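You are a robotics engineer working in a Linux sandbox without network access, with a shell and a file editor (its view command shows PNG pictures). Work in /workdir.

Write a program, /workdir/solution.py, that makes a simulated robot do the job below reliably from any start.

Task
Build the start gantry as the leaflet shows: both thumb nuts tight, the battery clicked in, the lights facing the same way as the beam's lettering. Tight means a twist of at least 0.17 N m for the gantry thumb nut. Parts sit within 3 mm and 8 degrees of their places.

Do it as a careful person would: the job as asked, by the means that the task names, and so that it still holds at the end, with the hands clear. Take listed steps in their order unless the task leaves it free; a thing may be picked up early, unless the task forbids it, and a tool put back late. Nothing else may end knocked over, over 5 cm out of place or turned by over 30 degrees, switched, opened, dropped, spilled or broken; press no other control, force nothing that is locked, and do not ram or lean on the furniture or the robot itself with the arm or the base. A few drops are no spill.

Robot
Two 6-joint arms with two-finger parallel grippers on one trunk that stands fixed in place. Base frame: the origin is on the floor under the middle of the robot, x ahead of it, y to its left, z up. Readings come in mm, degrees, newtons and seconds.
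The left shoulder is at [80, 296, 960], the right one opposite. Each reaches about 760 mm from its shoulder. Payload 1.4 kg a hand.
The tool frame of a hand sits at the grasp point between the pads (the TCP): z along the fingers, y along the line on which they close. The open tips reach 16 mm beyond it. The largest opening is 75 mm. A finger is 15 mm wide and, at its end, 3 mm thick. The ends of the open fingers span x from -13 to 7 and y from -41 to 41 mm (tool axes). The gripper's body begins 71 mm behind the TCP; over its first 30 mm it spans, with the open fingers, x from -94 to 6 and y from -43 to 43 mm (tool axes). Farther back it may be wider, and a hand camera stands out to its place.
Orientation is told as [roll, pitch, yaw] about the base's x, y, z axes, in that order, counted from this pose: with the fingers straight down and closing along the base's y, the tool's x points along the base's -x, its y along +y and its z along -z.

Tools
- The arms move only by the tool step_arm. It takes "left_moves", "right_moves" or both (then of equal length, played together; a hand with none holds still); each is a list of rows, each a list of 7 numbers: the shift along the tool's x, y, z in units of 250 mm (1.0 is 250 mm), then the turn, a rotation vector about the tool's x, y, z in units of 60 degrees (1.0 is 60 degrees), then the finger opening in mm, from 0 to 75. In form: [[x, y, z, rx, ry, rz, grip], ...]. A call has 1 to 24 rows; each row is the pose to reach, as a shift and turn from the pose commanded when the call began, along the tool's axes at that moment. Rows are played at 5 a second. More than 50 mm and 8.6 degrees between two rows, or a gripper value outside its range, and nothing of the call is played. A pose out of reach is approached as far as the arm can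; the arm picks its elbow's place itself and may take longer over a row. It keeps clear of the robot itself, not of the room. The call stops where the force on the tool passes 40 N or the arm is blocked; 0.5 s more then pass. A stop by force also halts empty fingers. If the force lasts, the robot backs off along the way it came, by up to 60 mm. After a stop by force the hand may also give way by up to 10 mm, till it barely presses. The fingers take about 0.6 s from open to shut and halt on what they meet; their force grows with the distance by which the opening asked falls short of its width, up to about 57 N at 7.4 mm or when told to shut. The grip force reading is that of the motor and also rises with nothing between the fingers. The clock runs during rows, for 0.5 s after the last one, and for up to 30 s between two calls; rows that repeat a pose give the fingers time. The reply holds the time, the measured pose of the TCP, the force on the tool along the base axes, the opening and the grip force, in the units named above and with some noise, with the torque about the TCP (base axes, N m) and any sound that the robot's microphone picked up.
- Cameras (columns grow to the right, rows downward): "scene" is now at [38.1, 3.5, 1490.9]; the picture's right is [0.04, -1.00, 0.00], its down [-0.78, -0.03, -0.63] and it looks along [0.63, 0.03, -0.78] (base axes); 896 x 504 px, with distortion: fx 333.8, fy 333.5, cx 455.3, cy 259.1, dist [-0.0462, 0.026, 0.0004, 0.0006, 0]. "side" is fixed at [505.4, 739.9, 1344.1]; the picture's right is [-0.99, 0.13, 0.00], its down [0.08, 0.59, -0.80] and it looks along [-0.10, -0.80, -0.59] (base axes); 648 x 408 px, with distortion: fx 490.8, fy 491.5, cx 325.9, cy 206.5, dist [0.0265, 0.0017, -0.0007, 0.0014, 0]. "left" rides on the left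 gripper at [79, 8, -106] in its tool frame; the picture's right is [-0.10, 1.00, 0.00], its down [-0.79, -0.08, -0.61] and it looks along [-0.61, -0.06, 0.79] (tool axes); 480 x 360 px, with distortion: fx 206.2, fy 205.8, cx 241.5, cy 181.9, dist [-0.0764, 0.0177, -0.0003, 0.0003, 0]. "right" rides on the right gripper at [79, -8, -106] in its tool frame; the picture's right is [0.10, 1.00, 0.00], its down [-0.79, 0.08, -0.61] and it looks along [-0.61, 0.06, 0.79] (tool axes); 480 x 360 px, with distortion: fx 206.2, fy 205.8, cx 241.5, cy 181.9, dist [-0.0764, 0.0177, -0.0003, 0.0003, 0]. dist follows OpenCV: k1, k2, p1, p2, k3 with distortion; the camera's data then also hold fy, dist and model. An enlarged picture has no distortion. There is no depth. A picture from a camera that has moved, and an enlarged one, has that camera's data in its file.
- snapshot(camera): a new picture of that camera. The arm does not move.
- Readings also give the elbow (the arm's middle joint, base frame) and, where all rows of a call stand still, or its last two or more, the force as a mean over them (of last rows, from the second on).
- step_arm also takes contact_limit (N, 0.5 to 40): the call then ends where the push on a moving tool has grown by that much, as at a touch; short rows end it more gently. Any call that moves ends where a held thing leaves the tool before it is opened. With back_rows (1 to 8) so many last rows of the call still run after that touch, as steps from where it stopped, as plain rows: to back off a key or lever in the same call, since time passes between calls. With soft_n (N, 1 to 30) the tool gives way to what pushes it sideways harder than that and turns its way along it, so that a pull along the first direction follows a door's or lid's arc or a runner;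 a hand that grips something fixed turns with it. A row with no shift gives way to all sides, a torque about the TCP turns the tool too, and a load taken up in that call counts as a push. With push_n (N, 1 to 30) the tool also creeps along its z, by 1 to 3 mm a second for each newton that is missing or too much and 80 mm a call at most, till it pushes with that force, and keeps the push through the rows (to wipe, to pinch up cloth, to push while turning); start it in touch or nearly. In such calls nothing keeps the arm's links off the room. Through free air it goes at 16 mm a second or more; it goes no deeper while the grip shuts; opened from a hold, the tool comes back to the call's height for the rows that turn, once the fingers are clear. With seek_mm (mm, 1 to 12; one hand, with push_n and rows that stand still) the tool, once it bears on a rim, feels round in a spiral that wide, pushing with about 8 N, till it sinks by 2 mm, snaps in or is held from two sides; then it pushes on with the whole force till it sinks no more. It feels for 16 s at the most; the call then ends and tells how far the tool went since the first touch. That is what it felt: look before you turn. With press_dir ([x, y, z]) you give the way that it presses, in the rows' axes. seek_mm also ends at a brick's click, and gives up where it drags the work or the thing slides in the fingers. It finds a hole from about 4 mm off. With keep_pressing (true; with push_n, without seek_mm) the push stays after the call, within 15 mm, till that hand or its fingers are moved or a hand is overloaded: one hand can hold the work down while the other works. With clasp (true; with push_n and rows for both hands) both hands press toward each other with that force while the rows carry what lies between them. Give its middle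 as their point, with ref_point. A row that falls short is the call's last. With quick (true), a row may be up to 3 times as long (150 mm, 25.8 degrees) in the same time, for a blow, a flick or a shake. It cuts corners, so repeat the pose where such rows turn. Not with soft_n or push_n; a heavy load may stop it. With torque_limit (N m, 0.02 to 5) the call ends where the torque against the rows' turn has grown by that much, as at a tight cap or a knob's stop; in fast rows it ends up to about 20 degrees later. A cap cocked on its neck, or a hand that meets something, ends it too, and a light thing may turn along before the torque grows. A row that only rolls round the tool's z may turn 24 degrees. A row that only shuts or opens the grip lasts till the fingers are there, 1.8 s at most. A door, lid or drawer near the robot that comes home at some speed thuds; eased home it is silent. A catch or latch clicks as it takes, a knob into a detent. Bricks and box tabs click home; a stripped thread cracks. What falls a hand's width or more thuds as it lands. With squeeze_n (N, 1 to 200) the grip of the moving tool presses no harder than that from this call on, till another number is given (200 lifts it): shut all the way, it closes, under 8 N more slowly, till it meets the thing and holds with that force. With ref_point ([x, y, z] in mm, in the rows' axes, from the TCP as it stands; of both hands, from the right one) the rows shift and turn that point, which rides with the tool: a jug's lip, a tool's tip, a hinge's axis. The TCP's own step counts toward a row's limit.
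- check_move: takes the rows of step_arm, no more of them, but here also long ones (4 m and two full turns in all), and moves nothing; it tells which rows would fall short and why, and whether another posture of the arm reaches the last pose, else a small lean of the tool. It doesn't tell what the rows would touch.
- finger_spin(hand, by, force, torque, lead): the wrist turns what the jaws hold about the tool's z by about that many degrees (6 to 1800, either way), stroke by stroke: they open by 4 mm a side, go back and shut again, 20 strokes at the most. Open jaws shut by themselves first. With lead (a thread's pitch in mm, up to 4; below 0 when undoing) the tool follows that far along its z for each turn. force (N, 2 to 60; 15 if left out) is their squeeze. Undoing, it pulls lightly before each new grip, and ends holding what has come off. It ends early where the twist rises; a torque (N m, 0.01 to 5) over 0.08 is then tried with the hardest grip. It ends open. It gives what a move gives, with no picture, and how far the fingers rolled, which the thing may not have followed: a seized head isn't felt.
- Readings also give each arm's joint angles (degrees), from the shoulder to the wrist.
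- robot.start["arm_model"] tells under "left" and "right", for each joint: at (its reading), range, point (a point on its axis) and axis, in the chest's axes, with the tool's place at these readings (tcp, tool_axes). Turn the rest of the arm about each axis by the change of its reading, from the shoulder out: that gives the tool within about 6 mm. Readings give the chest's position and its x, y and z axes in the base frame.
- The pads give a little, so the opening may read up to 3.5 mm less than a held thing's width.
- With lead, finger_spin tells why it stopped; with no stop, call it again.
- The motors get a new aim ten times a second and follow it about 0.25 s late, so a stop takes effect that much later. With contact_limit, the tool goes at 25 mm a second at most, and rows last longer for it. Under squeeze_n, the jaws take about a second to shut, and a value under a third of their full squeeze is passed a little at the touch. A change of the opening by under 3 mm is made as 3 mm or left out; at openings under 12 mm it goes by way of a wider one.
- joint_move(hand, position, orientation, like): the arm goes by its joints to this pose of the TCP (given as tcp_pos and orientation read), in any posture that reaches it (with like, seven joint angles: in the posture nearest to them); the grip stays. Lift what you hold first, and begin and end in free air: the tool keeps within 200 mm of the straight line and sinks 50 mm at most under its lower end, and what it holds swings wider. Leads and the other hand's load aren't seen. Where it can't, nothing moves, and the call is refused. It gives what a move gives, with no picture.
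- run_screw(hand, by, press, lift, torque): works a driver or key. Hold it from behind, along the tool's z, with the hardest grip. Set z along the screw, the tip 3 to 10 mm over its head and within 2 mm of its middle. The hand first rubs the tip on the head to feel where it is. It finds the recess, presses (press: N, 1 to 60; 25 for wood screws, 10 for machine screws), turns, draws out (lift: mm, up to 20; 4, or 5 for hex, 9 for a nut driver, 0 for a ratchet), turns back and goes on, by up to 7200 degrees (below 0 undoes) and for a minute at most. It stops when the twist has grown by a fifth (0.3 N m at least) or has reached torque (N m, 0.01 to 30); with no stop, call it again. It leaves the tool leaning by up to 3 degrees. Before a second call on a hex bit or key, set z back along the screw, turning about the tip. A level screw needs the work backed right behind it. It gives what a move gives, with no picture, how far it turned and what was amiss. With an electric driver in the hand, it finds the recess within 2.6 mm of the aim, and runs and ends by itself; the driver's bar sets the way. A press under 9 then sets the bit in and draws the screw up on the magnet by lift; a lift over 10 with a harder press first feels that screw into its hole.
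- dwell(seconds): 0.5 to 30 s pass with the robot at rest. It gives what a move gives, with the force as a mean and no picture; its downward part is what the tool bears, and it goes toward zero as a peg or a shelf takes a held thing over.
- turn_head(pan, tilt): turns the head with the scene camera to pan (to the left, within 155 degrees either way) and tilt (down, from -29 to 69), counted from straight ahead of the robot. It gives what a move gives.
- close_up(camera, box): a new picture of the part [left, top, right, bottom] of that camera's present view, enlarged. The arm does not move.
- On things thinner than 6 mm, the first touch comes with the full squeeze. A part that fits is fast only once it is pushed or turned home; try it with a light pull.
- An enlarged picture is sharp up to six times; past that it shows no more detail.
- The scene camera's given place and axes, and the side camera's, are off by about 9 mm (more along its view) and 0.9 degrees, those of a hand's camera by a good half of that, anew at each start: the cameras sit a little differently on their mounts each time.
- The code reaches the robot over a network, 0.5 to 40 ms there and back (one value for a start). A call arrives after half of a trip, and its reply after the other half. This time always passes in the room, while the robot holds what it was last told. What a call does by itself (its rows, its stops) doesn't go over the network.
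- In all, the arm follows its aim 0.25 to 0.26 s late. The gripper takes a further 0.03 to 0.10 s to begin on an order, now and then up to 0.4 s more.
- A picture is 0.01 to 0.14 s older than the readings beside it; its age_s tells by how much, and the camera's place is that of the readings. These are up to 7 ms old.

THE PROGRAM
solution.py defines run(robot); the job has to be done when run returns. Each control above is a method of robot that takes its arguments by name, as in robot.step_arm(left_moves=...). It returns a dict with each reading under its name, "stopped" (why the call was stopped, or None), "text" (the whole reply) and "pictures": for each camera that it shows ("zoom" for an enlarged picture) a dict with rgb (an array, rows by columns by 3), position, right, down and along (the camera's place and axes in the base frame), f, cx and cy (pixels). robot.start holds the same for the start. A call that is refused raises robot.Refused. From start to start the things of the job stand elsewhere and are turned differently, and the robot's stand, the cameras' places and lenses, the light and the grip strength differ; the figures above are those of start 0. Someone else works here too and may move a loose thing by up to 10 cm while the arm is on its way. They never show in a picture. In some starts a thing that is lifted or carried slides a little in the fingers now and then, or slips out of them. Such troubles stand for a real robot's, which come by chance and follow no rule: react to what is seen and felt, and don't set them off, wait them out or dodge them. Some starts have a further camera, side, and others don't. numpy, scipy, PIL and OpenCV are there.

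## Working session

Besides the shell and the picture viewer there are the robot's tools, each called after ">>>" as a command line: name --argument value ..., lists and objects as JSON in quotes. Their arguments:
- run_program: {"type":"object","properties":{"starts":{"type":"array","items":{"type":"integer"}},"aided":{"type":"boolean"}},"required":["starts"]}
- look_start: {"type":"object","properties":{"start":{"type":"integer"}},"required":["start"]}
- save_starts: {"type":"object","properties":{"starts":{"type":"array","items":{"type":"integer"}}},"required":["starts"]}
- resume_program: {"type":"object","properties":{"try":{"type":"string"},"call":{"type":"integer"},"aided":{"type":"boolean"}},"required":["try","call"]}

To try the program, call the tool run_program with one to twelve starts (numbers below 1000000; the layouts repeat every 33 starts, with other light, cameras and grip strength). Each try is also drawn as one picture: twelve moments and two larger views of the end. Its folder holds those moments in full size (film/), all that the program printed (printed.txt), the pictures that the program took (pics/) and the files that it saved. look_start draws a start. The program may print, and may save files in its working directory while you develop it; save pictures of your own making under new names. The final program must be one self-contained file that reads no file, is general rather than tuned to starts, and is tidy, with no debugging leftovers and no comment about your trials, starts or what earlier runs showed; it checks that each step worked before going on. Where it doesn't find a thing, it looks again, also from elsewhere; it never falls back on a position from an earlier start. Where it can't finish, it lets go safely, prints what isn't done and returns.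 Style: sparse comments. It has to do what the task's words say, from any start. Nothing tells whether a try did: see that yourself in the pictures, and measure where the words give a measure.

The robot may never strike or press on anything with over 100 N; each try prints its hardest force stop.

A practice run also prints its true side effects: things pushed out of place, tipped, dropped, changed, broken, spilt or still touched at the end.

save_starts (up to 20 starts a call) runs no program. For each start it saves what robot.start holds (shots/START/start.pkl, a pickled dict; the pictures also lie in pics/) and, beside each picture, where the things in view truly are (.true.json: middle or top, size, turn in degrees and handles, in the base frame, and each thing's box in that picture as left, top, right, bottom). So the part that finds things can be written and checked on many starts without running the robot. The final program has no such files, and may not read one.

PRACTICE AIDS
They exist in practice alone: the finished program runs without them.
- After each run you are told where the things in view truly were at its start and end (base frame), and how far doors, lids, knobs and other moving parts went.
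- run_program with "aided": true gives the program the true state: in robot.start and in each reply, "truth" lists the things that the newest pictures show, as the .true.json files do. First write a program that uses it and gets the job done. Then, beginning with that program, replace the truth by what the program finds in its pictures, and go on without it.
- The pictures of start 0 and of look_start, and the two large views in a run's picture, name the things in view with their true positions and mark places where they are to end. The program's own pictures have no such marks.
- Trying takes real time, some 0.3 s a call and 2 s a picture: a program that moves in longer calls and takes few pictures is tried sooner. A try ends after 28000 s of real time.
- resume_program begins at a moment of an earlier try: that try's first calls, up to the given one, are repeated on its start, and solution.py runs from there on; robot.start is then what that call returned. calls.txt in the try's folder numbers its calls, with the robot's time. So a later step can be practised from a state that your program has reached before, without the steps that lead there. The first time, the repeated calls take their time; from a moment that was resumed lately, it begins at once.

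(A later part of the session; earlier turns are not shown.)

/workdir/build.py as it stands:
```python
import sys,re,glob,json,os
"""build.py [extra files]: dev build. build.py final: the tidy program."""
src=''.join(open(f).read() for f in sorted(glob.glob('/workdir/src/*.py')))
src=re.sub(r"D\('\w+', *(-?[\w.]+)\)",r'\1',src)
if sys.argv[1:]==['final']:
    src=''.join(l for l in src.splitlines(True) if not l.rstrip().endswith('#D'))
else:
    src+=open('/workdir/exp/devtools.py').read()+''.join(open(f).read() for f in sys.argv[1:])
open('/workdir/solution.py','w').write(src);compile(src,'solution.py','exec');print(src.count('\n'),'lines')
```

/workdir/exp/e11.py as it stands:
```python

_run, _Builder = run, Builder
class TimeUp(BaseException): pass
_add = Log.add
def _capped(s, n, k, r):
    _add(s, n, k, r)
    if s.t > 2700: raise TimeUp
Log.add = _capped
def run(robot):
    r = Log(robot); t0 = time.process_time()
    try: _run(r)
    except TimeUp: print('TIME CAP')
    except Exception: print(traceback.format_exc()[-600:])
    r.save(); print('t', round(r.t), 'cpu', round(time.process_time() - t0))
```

>>> run_program --starts '[109,110,111,112,113,114,116,117,119,120,126,127]'

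```text
start 109: the program ran to its end; ended at 1448 s after 1328 calls; force stops 0; side effects: none; picture: runs/035_start109/film.png
truly, at the start (base frame, mm): gantry base middle [463.0, 5.0, 820.0], turned -90.0 degrees; gantry beam middle [545.0, -112.0, 751.0], turned 94.0 degrees; truss tower middle [444.0, 283.0, 800.0], turned -122.0 degrees; truss tower middle [582.0, 373.0, 800.0], turned -93.0 degrees; red start light middle [578.0, -353.0, 760.0], turned 67.0 degrees; yellow start light middle [361.0, -164.0, 760.0], turned 43.0 degrees; green start light middle [345.0, -51.0, 760.0], turned -148.0 degrees; chequered flag middle [447.0, -192.0, 784.0], turned -6.0 degrees; gantry thumb nut middle [593.0, 111.0, 746.0], turned -173.0 degrees; gantry thumb nut middle [464.0, 365.0, 746.0], turned -139.0 degrees; block battery middle [358.0, 31.0, 749.0], turned 124.0 degrees; start gantry leaflet middle [704.0, 57.0, 883.0], turned -92.0 degrees
truly, at the end (base frame, mm): gantry base middle [370.0, 33.0, 820.0], turned -90.0 degrees; gantry beam middle [370.0, 32.0, 878.0], turned 90.0 degrees; truss tower middle [369.0, -92.0, 807.0], turned 179.0 degrees; truss tower middle [371.0, 158.0, 807.0], turned -90.0 degrees; red start light middle [371.0, 2.0, 891.0], turned 90.0 degrees; yellow start light middle [371.0, 33.0, 891.0], turned 90.0 degrees; green start light middle [372.0, 63.0, 891.0], turned 91.0 degrees; chequered flag middle [370.0, 118.0, 915.0], turned 90.0 degrees; gantry thumb nut middle [371.0, 158.0, 889.0], turned -170.0 degrees; gantry thumb nut middle [369.0, -92.0, 889.0], turned -158.0 degrees; block battery middle [370.0, -39.0, 907.0], turned 90.0 degrees
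truly, parts that move: pedal bin lid turns from 0 (shut) to 94 (open) degrees: -0 at the start, -0 to -0 on the way, -0 at the end
Trying again: the fingers did not shut on the beam.
Trying again: the beam does not lie as expected.
Trying again: the beam does not lie as expected.
The nut 1 stood a twist of 0.41 N m.
The nut 2 stood a twist of 0.43 N m.
The battery clicked in.
The gantry is built.

start 110: the program ran to its end; ended at 352 s after 145 calls; force stops 0; side effects: none; picture: runs/035_start110/film.png
truly, at the start (base frame, mm): gantry base middle [549.0, 85.0, 820.0], turned -93.0 degrees; gantry beam middle [423.0, 82.0, 751.0], turned -83.0 degrees; truss tower middle [564.0, 325.0, 800.0], turned -66.0 degrees; truss tower middle [509.0, 298.0, 800.0], turned -50.0 degrees; red start light middle [537.0, -212.0, 752.0], turned 154.0 degrees; yellow start light middle [351.0, -154.0, 760.0], turned 118.0 degrees; green start light middle [518.0, -146.0, 760.0], turned -112.0 degrees; chequered flag middle [441.0, -321.0, 784.0], turned -50.0 degrees; gantry thumb nut middle [324.0, 174.0, 746.0], turned -165.0 degrees; gantry thumb nut middle [352.0, 260.0, 746.0], turned 151.0 degrees; block battery middle [421.0, 332.0, 749.0], turned 76.0 degrees; start gantry leaflet middle [700.0, 48.0, 883.0], turned -86.0 degrees
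truly, at the end (base frame, mm): gantry base middle [549.0, 85.0, 820.0], turned -93.0 degrees; gantry beam middle [375.0, 47.0, 751.0], turned -83.0 degrees; truss tower middle [564.0, 325.0, 800.0], turned -66.0 degrees; truss tower middle [509.0, 298.0, 800.0], turned -50.0 degrees; red start light middle [537.0, -212.0, 752.0], turned 154.0 degrees; yellow start light middle [351.0, -154.0, 760.0], turned 118.0 degrees; green start light middle [518.0, -146.0, 760.0], turned -112.0 degrees; chequered flag middle [441.0, -321.0, 784.0], turned -50.0 degrees; gantry thumb nut middle [324.0, 174.0, 746.0], turned -165.0 degrees; gantry thumb nut middle [352.0, 260.0, 746.0], turned 151.0 degrees; block battery middle [421.0, 332.0, 749.0], turned 76.0 degrees
Trying again: the beam is no longer there.
Trying again: the beam does not lie as expected.
Trying again: the place for the base is not clear.
Trying again: the place for the base is not clear.
Trying again: the place for the base is not clear.
Trying again: the place for the base is not clear.
Trying again: the place for the base is not clear.
Trying again: the place for the base is not clear.
Trying again: the place for the base is not clear.
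Trying again: the place for the base is not clear.
Trying again: the place for the base is not clear.
Trying again: the place for the base is not clear.
Trying again: the place for the base is not clear.
Trying again: the place for the base is not clear.
Trying again: the place for the base is not clear.
Could not go on: the place for the base is not clear.
Not done: tower 1, tower 2, beam, nut 1, nut 2, battery, red light, green light, yellow light, flag.

start 111: the program ran to its end; ended at 1673 s after 1512 calls; force stops 0; side effects: none; picture: runs/035_start111/film.png
truly, at the start (base frame, mm): gantry base middle [492.0, 30.0, 820.0], turned -85.0 degrees; gantry beam middle [377.0, -29.0, 751.0], turned 90.0 degrees; truss tower middle [490.0, 246.0, 800.0], turned -105.0 degrees; truss tower middle [442.0, 217.0, 800.0], turned -64.0 degrees; red start light middle [433.0, -275.0, 760.0], turned 6.0 degrees; yellow start light middle [452.0, -451.0, 760.0], turned 2.0 degrees; green start light middle [512.0, -233.0, 760.0], turned -93.0 degrees; chequered flag middle [349.0, -281.0, 784.0], turned 163.0 degrees; gantry thumb nut middle [310.0, 351.0, 746.0], turned 122.0 degrees; gantry thumb nut middle [306.0, 163.0, 746.0], turned 65.0 degrees; block battery middle [586.0, 113.0, 749.0], turned -141.0 degrees; start gantry leaflet middle [701.0, -8.0, 883.0], turned -90.0 degrees
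truly, at the end (base frame, mm): gantry base middle [387.0, 14.0, 820.0], turned -88.0 degrees; gantry beam middle [386.0, 14.0, 878.0], turned 93.0 degrees; truss tower middle [381.0, 139.0, 807.0], turned -88.0 degrees; truss tower middle [392.0, -110.0, 807.0], turned -87.0 degrees; red start light middle [389.0, -16.0, 891.0], turned 93.0 degrees; yellow start light middle [388.0, 14.0, 891.0], turned 92.0 degrees; green start light middle [387.0, 44.0, 891.0], turned 92.0 degrees; chequered flag middle [382.0, 100.0, 915.0], turned 94.0 degrees; gantry thumb nut middle [381.0, 139.0, 889.0], turned 163.0 degrees; gantry thumb nut middle [392.0, -111.0, 889.0], turned -16.0 degrees; block battery middle [390.0, -58.0, 906.0], turned -88.0 degrees
truly, parts that move: pedal bin lid turns from 0 (shut) to 94 (open) degrees: -0 at the start, -0 to -0 on the way, -0 at the end
Trying again: the yellow light does not lie as expected.
The nut 1 stood a twist of 0.41 N m.
The nut 2 stood a twist of 0.39 N m.
The battery clicked in.
Trying again: the yellow light does not lie as expected.
Trying again: the flag is no longer there.
Trying again: the flag is no longer there.
Trying again: the flag was not seen over its place.
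Trying again: the flag was not seen over its place.
Trying again: the flag was not seen over its place.
The gantry is built.

start 112: the program ran to its end; ended at 1347 s after 1176 calls; force stops 0; side effects: none; picture: runs/035_start112/film.png
truly, at the start (base frame, mm): gantry base middle [480.0, 41.0, 820.0], turned -91.0 degrees; gantry beam middle [359.0, 151.0, 751.0], turned -110.0 degrees; truss tower middle [528.0, 344.0, 800.0], turned -114.0 degrees; truss tower middle [593.0, 333.0, 800.0], turned -67.0 degrees; red start light middle [569.0, 46.0, 760.0], turned 42.0 degrees; yellow start light middle [374.0, -62.0, 760.0], turned -72.0 degrees; green start light middle [538.0, -245.0, 752.0], turned 100.0 degrees; chequered flag middle [380.0, -153.0, 784.0], turned -103.0 degrees; gantry thumb nut middle [460.0, 360.0, 746.0], turned -146.0 degrees; gantry thumb nut middle [607.0, 432.0, 746.0], turned 69.0 degrees; block battery middle [376.0, 430.0, 749.0], turned -169.0 degrees
truly, at the end (base frame, mm): gantry base middle [416.0, 55.0, 820.0], turned -106.0 degrees; gantry beam middle [415.0, 55.0, 878.0], turned -106.0 degrees; truss tower middle [382.0, -65.0, 807.0], turned -105.0 degrees; truss tower middle [449.0, 175.0, 807.0], turned -105.0 degrees; red start light middle [421.0, 84.0, 891.0], turned -106.0 degrees; yellow start light middle [414.0, 55.0, 891.0], turned -105.0 degrees; green start light middle [405.0, 26.0, 891.0], turned -104.0 degrees; chequered flag middle [392.0, -28.0, 915.0], turned -105.0 degrees; gantry thumb nut middle [449.0, 175.0, 889.0], turned 180.0 degrees; gantry thumb nut middle [382.0, -66.0, 889.0], turned -8.0 degrees; block battery middle [434.0, 124.0, 906.0], turned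 75.0 degrees
truly, parts that move: pedal bin lid turns from 0 (shut) to 94 (open) degrees: -0 at the start, -0 to -0 on the way, -0 at the end
The nut 1 stood a twist of 0.41 N m.
The nut 2 stood a twist of 0.40 N m.
The battery clicked in.
The gantry is built.

start 113: the program ran to its end; ended at 1325 s after 1175 calls; force stops 1, the hardest at 40 N; side effects: none; picture: runs/035_start113/film.png
truly, at the start (base frame, mm): gantry base middle [561.0, 17.0, 820.0], turned 76.0 degrees; gantry beam middle [426.0, 42.0, 751.0], turned -99.0 degrees; truss tower middle [589.0, 280.0, 800.0], turned -64.0 degrees; truss tower middle [527.0, 245.0, 800.0], turned -48.0 degrees; red start light middle [457.0, -287.0, 752.0], turned -138.0 degrees; yellow start light middle [411.0, -146.0, 760.0], turned -86.0 degrees; green start light middle [576.0, -313.0, 752.0], turned 81.0 degrees; chequered flag middle [448.0, -226.0, 784.0], turned -50.0 degrees; gantry thumb nut middle [391.0, 251.0, 746.0], turned 14.0 degrees; gantry thumb nut middle [344.0, 129.0, 746.0], turned -20.0 degrees; block battery middle [493.0, 307.0, 749.0], turned 12.0 degrees; start gantry leaflet middle [747.0, 21.0, 883.0], turned -84.0 degrees
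truly, at the end (base frame, mm): gantry base middle [402.0, 47.0, 820.0], turned 80.0 degrees; gantry beam middle [401.0, 48.0, 878.0], turned -100.0 degrees; truss tower middle [380.0, -76.0, 807.0], turned -100.0 degrees; truss tower middle [423.0, 171.0, 807.0], turned -10.0 degrees; red start light middle [405.0, 78.0, 891.0], turned -100.0 degrees; yellow start light middle [400.0, 48.0, 891.0], turned -100.0 degrees; green start light middle [395.0, 18.0, 891.0], turned -100.0 degrees; chequered flag middle [386.0, -37.0, 915.0], turned -101.0 degrees; gantry thumb nut middle [423.0, 170.0, 889.0], turned -49.0 degrees; gantry thumb nut middle [380.0, -76.0, 889.0], turned -69.0 degrees; block battery middle [414.0, 118.0, 906.0], turned 80.0 degrees
truly, parts that move: pedal bin lid turns from 0 (shut) to 94 (open) degrees: -0 at the start, -0 to -0 on the way, -0 at the end
The nut 1 stood a twist of 0.40 N m.
The nut 2 stood a twist of 0.39 N m.
The battery clicked in.
The gantry is built.

start 114: the program ran to its end; ended at 1737 s after 1677 calls; force stops 0; side effects: none; picture: runs/035_start114/film.png
truly, at the start (base frame, mm): gantry base middle [503.0, -50.0, 820.0], turned 83.0 degrees; gantry beam middle [381.0, -189.0, 751.0], turned -102.0 degrees; truss tower middle [525.0, 207.0, 800.0], turned -128.0 degrees; truss tower middle [650.0, 198.0, 800.0], turned -111.0 degrees; red start light middle [595.0, -146.0, 760.0], turned 161.0 degrees; yellow start light middle [413.0, -518.0, 752.0], turned -30.0 degrees; green start light middle [328.0, -396.0, 760.0], turned -14.0 degrees; chequered flag middle [596.0, -342.0, 784.0], turned -103.0 degrees; gantry thumb nut middle [403.0, 17.0, 746.0], turned -30.0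 degrees; gantry thumb nut middle [376.0, 96.0, 746.0], turned 156.0 degrees; block battery middle [326.0, 293.0, 749.0], turned -69.0 degrees; start gantry leaflet middle [712.0, -80.0, 883.0], turned -90.0 degrees
truly, at the end (base frame, mm): gantry base middle [401.0, -13.0, 820.0], turned 91.0 degrees; gantry beam middle [400.0, -14.0, 878.0], turned -89.0 degrees; truss tower middle [399.0, 112.0, 807.0], turned -89.0 degrees; truss tower middle [403.0, -138.0, 807.0], turned -179.0 degrees; red start light middle [398.0, 16.0, 891.0], turned -89.0 degrees; yellow start light middle [398.0, -14.0, 891.0], turned -90.0 degrees; green start light middle [399.0, -44.0, 891.0], turned -89.0 degrees; chequered flag middle [589.0, -375.0, 753.0], turned -102.0 degrees; gantry thumb nut middle [399.0, 112.0, 889.0], turned -118.0 degrees; gantry thumb nut middle [402.0, -138.0, 889.0], turned -45.0 degrees; block battery middle [399.0, 58.0, 906.0], turned 91.0 degrees
truly, parts that move: pedal bin lid turns from 0 (shut) to 94 (open) degrees: -0 at the start, -0 to -0 on the way, -0 at the end
The nut 1 stood a twist of 0.39 N m.
The nut 2 stood a twist of 0.39 N m.
The battery clicked in.
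Trying again: the fingers did not shut on the flag.
Trying again: the flag does not lie as expected.
Trying again: the flag does not lie as expected.
Trying again: the flag was not found.
Trying again: the flag was not found.
Trying again: the flag does not lie as expected.
Trying again: the flag does not lie as expected.
Trying again: the flag does not lie as expected.
Trying again: the flag was not found.
Could not go on: no way was found to bring the flag to its place.
Not done: flag.

start 116: the program ran to its end; ended at 1311 s after 1184 calls; force stops 0; side effects: none; picture: runs/035_start116/film.png
truly, at the start (base frame, mm): gantry base middle [460.0, 7.0, 820.0], turned -93.0 degrees; gantry beam middle [298.0, -136.0, 751.0], turned 91.0 degrees; truss tower middle [436.0, 299.0, 800.0], turned -64.0 degrees; truss tower middle [596.0, 328.0, 800.0], turned -89.0 degrees; red start light middle [546.0, -274.0, 760.0], turned 125.0 degrees; yellow start light middle [361.0, -64.0, 760.0], turned -35.0 degrees; green start light middle [470.0, -264.0, 760.0], turned 85.0 degrees; chequered flag middle [465.0, -187.0, 784.0], turned 1.0 degrees; gantry thumb nut middle [546.0, 43.0, 746.0], turned 115.0 degrees; gantry thumb nut middle [245.0, 194.0, 746.0], turned 104.0 degrees; block battery middle [357.0, 169.0, 749.0], turned 66.0 degrees; start gantry leaflet middle [665.0, 59.0, 883.0], turned -90.0 degrees
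truly, at the end (base frame, mm): gantry base middle [422.0, 11.0, 820.0], turned -97.0 degrees; gantry beam middle [421.0, 12.0, 878.0], turned 83.0 degrees; truss tower middle [437.0, 135.0, 807.0], turned -97.0 degrees; truss tower middle [406.0, -113.0, 807.0], turned -97.0 degrees; red start light middle [419.0, -19.0, 891.0], turned 83.0 degrees; yellow start light middle [423.0, 11.0, 891.0], turned 83.0 degrees; green start light middle [427.0, 41.0, 891.0], turned 83.0 degrees; chequered flag middle [432.0, 97.0, 915.0], turned 82.0 degrees; gantry thumb nut middle [437.0, 135.0, 889.0], turned 170.0 degrees; gantry thumb nut middle [406.0, -113.0, 889.0], turned -3.0 degrees; block battery middle [413.0, -60.0, 906.0], turned -97.0 degrees
truly, parts that move: pedal bin lid turns from 0 (shut) to 94 (open) degrees: -0 at the start, -0 to -0 on the way, -0 at the end
The nut 1 stood a twist of 0.41 N m.
The nut 2 stood a twist of 0.40 N m.
The battery clicked in.
The gantry is built.

start 117: the program ran to its end; ended at 1464 s after 1279 calls; force stops 0; side effects: none; picture: runs/035_start117/film.png
truly, at the start (base frame, mm): gantry base middle [422.0, -16.0, 820.0], turned -86.0 degrees; gantry beam middle [240.0, -172.0, 751.0], turned -76.0 degrees; truss tower middle [434.0, 278.0, 800.0], turned -82.0 degrees; truss tower middle [350.0, 251.0, 800.0], turned -86.0 degrees; red start light middle [518.0, -222.0, 760.0], turned 74.0 degrees; yellow start light middle [503.0, -104.0, 760.0], turned -16.0 degrees; green start light middle [431.0, -327.0, 751.0], turned -111.0 degrees; chequered flag middle [408.0, -248.0, 784.0], turned 171.0 degrees; gantry thumb nut middle [238.0, 179.0, 746.0], turned 126.0 degrees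; gantry thumb nut middle [644.0, 283.0, 746.0], turned -52.0 degrees; block battery middle [296.0, 77.0, 749.0], turned 120.0 degrees; start gantry leaflet middle [614.0, 23.0, 883.0], turned -89.0 degrees
truly, at the end (base frame, mm): gantry base middle [421.0, -16.0, 820.0], turned -86.0 degrees; gantry beam middle [421.0, -16.0, 878.0], turned 94.0 degrees; truss tower middle [412.0, 109.0, 807.0], turned -86.0 degrees; truss tower middle [431.0, -141.0, 807.0], turned -176.0 degrees; red start light middle [425.0, -45.0, 891.0], turned 94.0 degrees; yellow start light middle [422.0, -16.0, 891.0], turned 95.0 degrees; green start light middle [417.0, 14.0, 891.0], turned -86.0 degrees; chequered flag middle [414.0, 70.0, 915.0], turned 94.0 degrees; gantry thumb nut middle [431.0, -141.0, 889.0], turned 68.0 degrees; gantry thumb nut middle [412.0, 108.0, 889.0], turned -96.0 degrees; block battery middle [427.0, -87.0, 906.0], turned -86.0 degrees
truly, parts that move: pedal bin lid turns from 0 (shut) to 94 (open) degrees: -0 at the start, -0 to -0 on the way, -0 at the end
Trying again: the tower 2 is no longer there.
Trying again: the tower 2 is no longer there.
Trying again: the tower 2 is no longer there.
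The nut 1 stood a twist of 0.39 N m.
Trying again: a move fell short.
The nut 2 stood a twist of 0.41 N m.
Trying again: stopped in row 13 (left hand): the held thing left the tool; the commanded pose is now the measured one.
The battery clicked in.
Trying again: the flag is no longer there.
Trying again: the flag is no longer there.
The gantry is built.

start 119: the program ran to its end; ended at 1312 s after 1163 calls; force stops 0; side effects: none; picture: runs/035_start119/film.png
truly, at the start (base frame, mm): gantry base middle [386.0, -65.0, 820.0], turned -88.0 degrees; gantry beam middle [298.0, 25.0, 751.0], turned -94.0 degrees; truss tower middle [374.0, 192.0, 800.0], turned -110.0 degrees; truss tower middle [506.0, 194.0, 800.0], turned -79.0 degrees; red start light middle [497.0, -72.0, 760.0], turned 112.0 degrees; yellow start light middle [252.0, -368.0, 760.0], turned -47.0 degrees; green start light middle [227.0, -317.0, 760.0], turned -167.0 degrees; chequered flag middle [448.0, -323.0, 784.0], turned 73.0 degrees; gantry thumb nut middle [215.0, -92.0, 746.0], turned 36.0 degrees; gantry thumb nut middle [261.0, 211.0, 746.0], turned -8.0 degrees; block battery middle [320.0, 301.0, 749.0], turned 128.0 degrees; start gantry leaflet middle [618.0, -27.0, 883.0], turned -90.0 degrees
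truly, at the end (base frame, mm): gantry base middle [385.0, -65.0, 820.0], turned -88.0 degrees; gantry beam middle [385.0, -66.0, 878.0], turned -88.0 degrees; truss tower middle [390.0, -190.0, 807.0], turned -178.0 degrees; truss tower middle [380.0, 60.0, 807.0], turned -88.0 degrees; red start light middle [382.0, -36.0, 891.0], turned -88.0 degrees; yellow start light middle [383.0, -66.0, 891.0], turned -88.0 degrees; green start light middle [384.0, -96.0, 891.0], turned -89.0 degrees; chequered flag middle [388.0, -152.0, 915.0], turned -88.0 degrees; gantry thumb nut middle [390.0, -190.0, 889.0], turned -74.0 degrees; gantry thumb nut middle [381.0, 60.0, 889.0], turned 172.0 degrees; block battery middle [382.0, 6.0, 906.0], turned 93.0 degrees
truly, parts that move: pedal bin lid turns from 0 (shut) to 94 (open) degrees: -0 at the start, -0 to -0 on the way, -0 at the end
The nut 1 stood a twist of 0.40 N m.
Trying again: a move fell short.
The nut 2 stood a twist of 0.39 N m.
The battery clicked in.
Trying again: the yellow light is not free to be taken so.
The gantry is built.

start 120: the program ran to its end; ended at 313 s after 140 calls; force stops 0; side effects: none; picture: runs/035_start120/film.png
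truly, at the start (base frame, mm): gantry base middle [612.0, -7.0, 820.0], turned -81.0 degrees; gantry beam middle [417.0, 63.0, 751.0], turned -96.0 degrees; truss tower middle [669.0, 260.0, 800.0], turned -79.0 degrees; truss tower middle [543.0, 310.0, 800.0], turned -78.0 degrees; red start light middle [465.0, -176.0, 760.0], turned 156.0 degrees; yellow start light middle [584.0, -327.0, 752.0], turned 104.0 degrees; green start light middle [491.0, -46.0, 760.0], turned 45.0 degrees; chequered flag middle [416.0, -240.0, 784.0], turned -179.0 degrees; gantry thumb nut middle [506.0, 98.0, 746.0], turned 103.0 degrees; gantry thumb nut middle [389.0, 245.0, 746.0], turned 142.0 degrees; block battery middle [470.0, 298.0, 749.0], turned -127.0 degrees
truly, at the end (base frame, mm): gantry base middle [612.0, -7.0, 820.0], turned -81.0 degrees; gantry beam middle [429.0, 2.0, 751.0], turned -96.0 degrees; truss tower middle [669.0, 260.0, 800.0], turned -79.0 degrees; truss tower middle [543.0, 310.0, 800.0], turned -78.0 degrees; red start light middle [465.0, -176.0, 760.0], turned 156.0 degrees; yellow start light middle [584.0, -327.0, 752.0], turned 104.0 degrees; green start light middle [491.0, -46.0, 760.0], turned 45.0 degrees; chequered flag middle [416.0, -240.0, 784.0], turned -179.0 degrees; gantry thumb nut middle [506.0, 98.0, 746.0], turned 103.0 degrees; gantry thumb nut middle [389.0, 245.0, 746.0], turned 142.0 degrees; block battery middle [470.0, 298.0, 749.0], turned -127.0 degrees
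Trying again: the beam is no longer there.
Trying again: the beam does not lie as expected.
Trying again: the place for the base is not clear.
Trying again: the place for the base is not clear.
Trying again: the place for the base is not clear.
Trying again: the place for the base is not clear.
Trying again: the place for the base is not clear.
Trying again: the place for the base is not clear.
Trying again: the place for the base is not clear.
Trying again: the place for the base is not clear.
Trying again: the place for the base is not clear.
Trying again: the place for the base is not clear.
Trying again: the place for the base is not clear.
Trying again: the place for the base is not clear.
Trying again: the place for the base is not clear.
Could not go on: the place for the base is not clear.
Not done: tower 1, tower 2, beam, nut 1, nut 2, battery, red light, green light, yellow light, flag.

start 126: the program ran to its end; ended at 1277 s after 1101 calls; force stops 0; side effects: none; picture: runs/035_start126/film.png
truly, at the start (base frame, mm): gantry base middle [484.0, 37.0, 820.0], turned -80.0 degrees; gantry beam middle [359.0, 91.0, 751.0], turned 82.0 degrees; truss tower middle [573.0, 259.0, 800.0], turned -98.0 degrees; truss tower middle [511.0, 310.0, 800.0], turned -52.0 degrees; red start light middle [523.0, -259.0, 760.0], turned -62.0 degrees; yellow start light middle [379.0, -286.0, 760.0], turned -80.0 degrees; green start light middle [406.0, -377.0, 752.0], turned -83.0 degrees; chequered flag middle [434.0, -449.0, 784.0], turned 156.0 degrees; gantry thumb nut middle [345.0, 407.0, 746.0], turned -126.0 degrees; gantry thumb nut middle [444.0, 305.0, 746.0], turned -2.0 degrees; block battery middle [577.0, 158.0, 749.0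], turned -79.0 degrees; start gantry leaflet middle [692.0, 24.0, 883.0], turned -91.0 degrees
truly, at the end (base frame, mm): gantry base middle [384.0, 23.0, 820.0], turned -89.0 degrees; gantry beam middle [384.0, 23.0, 878.0], turned -89.0 degrees; truss tower middle [386.0, -102.0, 807.0], turned -180.0 degrees; truss tower middle [383.0, 148.0, 807.0], turned -89.0 degrees; red start light middle [382.0, 53.0, 891.0], turned -90.0 degrees; yellow start light middle [383.0, 23.0, 891.0], turned -88.0 degrees; green start light middle [383.0, -7.0, 891.0], turned -90.0 degrees; chequered flag middle [385.0, -63.0, 915.0], turned -90.0 degrees; gantry thumb nut middle [385.0, -102.0, 889.0], turned -145.0 degrees; gantry thumb nut middle [383.0, 148.0, 889.0], turned -9.0 degrees; block battery middle [384.0, 95.0, 906.0], turned 91.0 degrees
truly, parts that move: pedal bin lid turns from 0 (shut) to 94 (open) degrees: -0 at the start, -0 to -0 on the way, -0 at the end
The nut 1 stood a twist of 0.39 N m.
The nut 2 stood a twist of 0.39 N m.
The battery clicked in.
The gantry is built.

start 127: the program ran to its end; ended at 1413 s after 1262 calls; force stops 0; side effects: none; picture: runs/035_start127/film.png
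truly, at the start (base frame, mm): gantry base middle [435.0, 18.0, 820.0], turned -92.0 degrees; gantry beam middle [315.0, 211.0, 751.0], turned 88.0 degrees; truss tower middle [503.0, 273.0, 800.0], turned -63.0 degrees; truss tower middle [584.0, 237.0, 800.0], turned -95.0 degrees; red start light middle [428.0, -432.0, 752.0], turned -82.0 degrees; yellow start light middle [452.0, -194.0, 760.0], turned -23.0 degrees; green start light middle [479.0, -301.0, 752.0], turned 39.0 degrees; chequered flag middle [347.0, -397.0, 784.0], turned -97.0 degrees; gantry thumb nut middle [365.0, 110.0, 746.0], turned -174.0 degrees; gantry thumb nut middle [557.0, 343.0, 746.0], turned 27.0 degrees; block battery middle [427.0, 261.0, 749.0], turned 26.0 degrees; start gantry leaflet middle [581.0, -69.0, 883.0], turned -91.0 degrees
truly, at the end (base frame, mm): gantry base middle [393.0, 8.0, 820.0], turned -89.0 degrees; gantry beam middle [393.0, 8.0, 878.0], turned 91.0 degrees; truss tower middle [392.0, 133.0, 807.0], turned -89.0 degrees; truss tower middle [395.0, -118.0, 807.0], turned -179.0 degrees; red start light middle [395.0, -22.0, 891.0], turned 90.0 degrees; yellow start light middle [395.0, 8.0, 891.0], turned 91.0 degrees; green start light middle [394.0, 38.0, 891.0], turned 91.0 degrees; chequered flag middle [392.0, 94.0, 915.0], turned 91.0 degrees; gantry thumb nut middle [395.0, -117.0, 889.0], turned -6.0 degrees; gantry thumb nut middle [392.0, 133.0, 889.0], turned 13.0 degrees; block battery middle [394.0, -64.0, 906.0], turned -89.0 degrees
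truly, parts that move: pedal bin lid turns from 0 (shut) to 94 (open) degrees: -0 at the start, -0 to -0 on the way, -0 at the end
The nut 1 stood a twist of 0.42 N m.
The nut 2 stood a twist of 0.42 N m.
The battery clicked in.
The gantry is built.
```

```bash
cd /workdir
python3 build.py exp/e11.py
```

```text
3040 lines
```

>>> run_program --starts '[114,117,110,120,111]'

```text
start 114: the program ran to its end; ended at 1649 s after 1496 calls; force stops 0; side effects: none; picture: runs/036_start114/film.png
truly, at the start (base frame, mm): gantry base middle [503.0, -50.0, 820.0], turned 83.0 degrees; gantry beam middle [381.0, -189.0, 751.0], turned -102.0 degrees; truss tower middle [525.0, 207.0, 800.0], turned -128.0 degrees; truss tower middle [650.0, 198.0, 800.0], turned -111.0 degrees; red start light middle [595.0, -146.0, 760.0], turned 161.0 degrees; yellow start light middle [413.0, -518.0, 752.0], turned -30.0 degrees; green start light middle [328.0, -396.0, 760.0], turned -14.0 degrees; chequered flag middle [596.0, -342.0, 784.0], turned -103.0 degrees; gantry thumb nut middle [403.0, 17.0, 746.0], turned -30.0 degrees; gantry thumb nut middle [376.0, 96.0, 746.0], turned 156.0 degrees; block battery middle [326.0, 293.0, 749.0], turned -69.0 degrees; start gantry leaflet middle [712.0, -80.0, 883.0], turned -90.0 degrees
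truly, at the end (base frame, mm): gantry base middle [385.0, -21.0, 820.0], turned 93.0 degrees; gantry beam middle [384.0, -22.0, 878.0], turned -87.0 degrees; truss tower middle [377.0, 104.0, 807.0], turned -87.0 degrees; truss tower middle [392.0, -146.0, 807.0], turned -177.0 degrees; red start light middle [380.0, 8.0, 891.0], turned -87.0 degrees; yellow start light middle [382.0, -22.0, 891.0], turned -87.0 degrees; green start light middle [384.0, -52.0, 891.0], turned -87.0 degrees; chequered flag middle [389.0, -108.0, 915.0], turned -86.0 degrees; gantry thumb nut middle [377.0, 103.0, 889.0], turned -116.0 degrees; gantry thumb nut middle [392.0, -146.0, 889.0], turned -40.0 degrees; block battery middle [380.0, 50.0, 906.0], turned 93.0 degrees
truly, parts that move: pedal bin lid turns from 0 (shut) to 94 (open) degrees: -0 at the start, -0 to -0 on the way, -0 at the end
The nut 1 stood a twist of 0.41 N m.
The nut 2 stood a twist of 0.39 N m.
The battery clicked in.
Trying again: the yellow light did not go in.
The gantry is built.
t 1648 cpu 106

start 117: the program ran to its end; ended at 1553 s after 1362 calls; force stops 0; side effects: none; picture: runs/036_start117/film.png
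truly, at the start (base frame, mm): gantry base middle [422.0, -16.0, 820.0], turned -86.0 degrees; gantry beam middle [240.0, -172.0, 751.0], turned -76.0 degrees; truss tower middle [434.0, 278.0, 800.0], turned -82.0 degrees; truss tower middle [350.0, 251.0, 800.0], turned -86.0 degrees; red start light middle [518.0, -222.0, 760.0], turned 74.0 degrees; yellow start light middle [503.0, -104.0, 760.0], turned -16.0 degrees; green start light middle [431.0, -327.0, 751.0], turned -111.0 degrees; chequered flag middle [408.0, -248.0, 784.0], turned 171.0 degrees; gantry thumb nut middle [238.0, 179.0, 746.0], turned 126.0 degrees; gantry thumb nut middle [644.0, 283.0, 746.0], turned -52.0 degrees; block battery middle [296.0, 77.0, 749.0], turned 120.0 degrees; start gantry leaflet middle [614.0, 23.0, 883.0], turned -89.0 degrees
truly, at the end (base frame, mm): gantry base middle [420.0, -16.0, 820.0], turned -85.0 degrees; gantry beam middle [420.0, -17.0, 878.0], turned 95.0 degrees; truss tower middle [410.0, 108.0, 807.0], turned -86.0 degrees; truss tower middle [430.0, -141.0, 807.0], turned -175.0 degrees; red start light middle [424.0, -47.0, 891.0], turned 95.0 degrees; yellow start light middle [421.0, -16.0, 891.0], turned 96.0 degrees; green start light middle [416.0, 13.0, 891.0], turned -85.0 degrees; chequered flag middle [414.0, 69.0, 915.0], turned 94.0 degrees; gantry thumb nut middle [430.0, -141.0, 889.0], turned 75.0 degrees; gantry thumb nut middle [410.0, 108.0, 889.0], turned -31.0 degrees; block battery middle [426.0, -88.0, 906.0], turned 95.0 degrees
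truly, parts that move: pedal bin lid turns from 0 (shut) to 94 (open) degrees: -0 at the start, -0 to -0 on the way, -0 at the end
Trying again: the tower 2 is no longer there.
Trying again: the tower 2 is no longer there.
Trying again: the tower 2 is no longer there.
The nut 1 stood a twist of 0.41 N m.
Trying again: a move fell short.
The nut 2 stood a twist of 0.42 N m.
Trying again: stopped in row 17 (left hand): the held thing left the tool; the commanded pose is now the measured one.
Trying again: a move fell short.
The battery clicked in.
Trying again: the flag is no longer there.
Trying again: the flag is no longer there.
The gantry is built.
t 1552 cpu 111

start 110: the program ran to its end; ended at 1424 s after 1184 calls; force stops 0; side effects: none; picture: runs/036_start110/film.png
truly, at the start (base frame, mm): gantry base middle [549.0, 85.0, 820.0], turned -93.0 degrees; gantry beam middle [423.0, 82.0, 751.0], turned -83.0 degrees; truss tower middle [564.0, 325.0, 800.0], turned -66.0 degrees; truss tower middle [509.0, 298.0, 800.0], turned -50.0 degrees; red start light middle [537.0, -212.0, 752.0], turned 154.0 degrees; yellow start light middle [351.0, -154.0, 760.0], turned 118.0 degrees; green start light middle [518.0, -146.0, 760.0], turned -112.0 degrees; chequered flag middle [441.0, -321.0, 784.0], turned -50.0 degrees; gantry thumb nut middle [324.0, 174.0, 746.0], turned -165.0 degrees; gantry thumb nut middle [352.0, 260.0, 746.0], turned 151.0 degrees; block battery middle [421.0, 332.0, 749.0], turned 76.0 degrees; start gantry leaflet middle [700.0, 48.0, 883.0], turned -86.0 degrees
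truly, at the end (base frame, mm): gantry base middle [402.0, 38.0, 820.0], turned -95.0 degrees; gantry beam middle [401.0, 38.0, 878.0], turned -95.0 degrees; truss tower middle [413.0, 163.0, 807.0], turned -95.0 degrees; truss tower middle [390.0, -86.0, 807.0], turned -5.0 degrees; red start light middle [403.0, 68.0, 891.0], turned -96.0 degrees; yellow start light middle [400.0, 38.0, 891.0], turned -94.0 degrees; green start light middle [397.0, 9.0, 891.0], turned -94.0 degrees; chequered flag middle [393.0, -47.0, 915.0], turned -95.0 degrees; gantry thumb nut middle [390.0, -87.0, 889.0], turned 119.0 degrees; gantry thumb nut middle [414.0, 162.0, 889.0], turned 69.0 degrees; block battery middle [409.0, 110.0, 906.0], turned 85.0 degrees
truly, parts that move: pedal bin lid turns from 0 (shut) to 94 (open) degrees: -0 at the start, -0 to -0 on the way, -0 at the end
Trying again: the tower 1 is no longer there.
The nut 1 stood a twist of 0.40 N m.
The nut 2 stood a twist of 0.39 N m.
The battery clicked in.
The gantry is built.
t 1422 cpu 94

start 120: the program ran to its end; ended at 1431 s after 1237 calls; force stops 0; side effects: none; picture: runs/036_start120/film.png
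truly, at the start (base frame, mm): gantry base middle [612.0, -7.0, 820.0], turned -81.0 degrees; gantry beam middle [417.0, 63.0, 751.0], turned -96.0 degrees; truss tower middle [669.0, 260.0, 800.0], turned -79.0 degrees; truss tower middle [543.0, 310.0, 800.0], turned -78.0 degrees; red start light middle [465.0, -176.0, 760.0], turned 156.0 degrees; yellow start light middle [584.0, -327.0, 752.0], turned 104.0 degrees; green start light middle [491.0, -46.0, 760.0], turned 45.0 degrees; chequered flag middle [416.0, -240.0, 784.0], turned -179.0 degrees; gantry thumb nut middle [506.0, 98.0, 746.0], turned 103.0 degrees; gantry thumb nut middle [389.0, 245.0, 746.0], turned 142.0 degrees; block battery middle [470.0, 298.0, 749.0], turned -127.0 degrees
truly, at the end (base frame, mm): gantry base middle [383.0, 22.0, 820.0], turned -88.0 degrees; gantry beam middle [383.0, 21.0, 878.0], turned -88.0 degrees; truss tower middle [387.0, -103.0, 807.0], turned -178.0 degrees; truss tower middle [378.0, 147.0, 807.0], turned -88.0 degrees; red start light middle [380.0, 51.0, 891.0], turned -87.0 degrees; yellow start light middle [381.0, 21.0, 891.0], turned -88.0 degrees; green start light middle [382.0, -9.0, 891.0], turned -89.0 degrees; chequered flag middle [386.0, -65.0, 915.0], turned -87.0 degrees; gantry thumb nut middle [379.0, 147.0, 889.0], turned 149.0 degrees; gantry thumb nut middle [388.0, -103.0, 889.0], turned 140.0 degrees; block battery middle [381.0, 93.0, 906.0], turned -88.0 degrees
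truly, parts that move: pedal bin lid turns from 0 (shut) to 94 (open) degrees: -0 at the start, -0 to -0 on the way, -0 at the end
The nut 1 stood a twist of 0.40 N m.
The nut 2 stood a twist of 0.40 N m.
The battery clicked in.
The gantry is built.
t 1430 cpu 86

start 111: the program ran to its end; ended at 1593 s after 1490 calls; force stops 0; side effects: none; picture: runs/036_start111/film.png
truly, at the start (base frame, mm): gantry base middle [492.0, 30.0, 820.0], turned -85.0 degrees; gantry beam middle [377.0, -29.0, 751.0], turned 90.0 degrees; truss tower middle [490.0, 246.0, 800.0], turned -105.0 degrees; truss tower middle [442.0, 217.0, 800.0], turned -64.0 degrees; red start light middle [433.0, -275.0, 760.0], turned 6.0 degrees; yellow start light middle [452.0, -451.0, 760.0], turned 2.0 degrees; green start light middle [512.0, -233.0, 760.0], turned -93.0 degrees; chequered flag middle [349.0, -281.0, 784.0], turned 163.0 degrees; gantry thumb nut middle [310.0, 351.0, 746.0], turned 122.0 degrees; gantry thumb nut middle [306.0, 163.0, 746.0], turned 65.0 degrees; block battery middle [586.0, 113.0, 749.0], turned -141.0 degrees; start gantry leaflet middle [701.0, -8.0, 883.0], turned -90.0 degrees
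truly, at the end (base frame, mm): gantry base middle [398.0, 22.0, 820.0], turned -87.0 degrees; gantry beam middle [399.0, 22.0, 878.0], turned 93.0 degrees; truss tower middle [391.0, 147.0, 807.0], turned -87.0 degrees; truss tower middle [406.0, -102.0, 807.0], turned -87.0 degrees; red start light middle [402.0, -8.0, 891.0], turned 94.0 degrees; yellow start light middle [400.0, 22.0, 891.0], turned 93.0 degrees; green start light middle [399.0, 52.0, 891.0], turned 94.0 degrees; chequered flag middle [312.0, -270.0, 753.0], turned 164.0 degrees; gantry thumb nut middle [391.0, 147.0, 889.0], turned 2.0 degrees; gantry thumb nut middle [406.0, -103.0, 889.0], turned 7.0 degrees; block battery middle [403.0, -50.0, 906.0], turned -87.0 degrees
Trying again: the tower 2 does not lie as expected.
The nut 1 stood a twist of 0.39 N m.
The nut 2 stood a twist of 0.40 N m.
The battery clicked in.
Trying again: the flag is no longer there.
Trying again: the flag is no longer there.
Trying again: the flag does not lie as expected.
Trying again: no way was found to bring the flag to its place.
Trying again: the flag was not found.
Trying again: the flag was not found.
Could not go on: the flag was not found.
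Not done: flag.
t 1593 cpu 163
```

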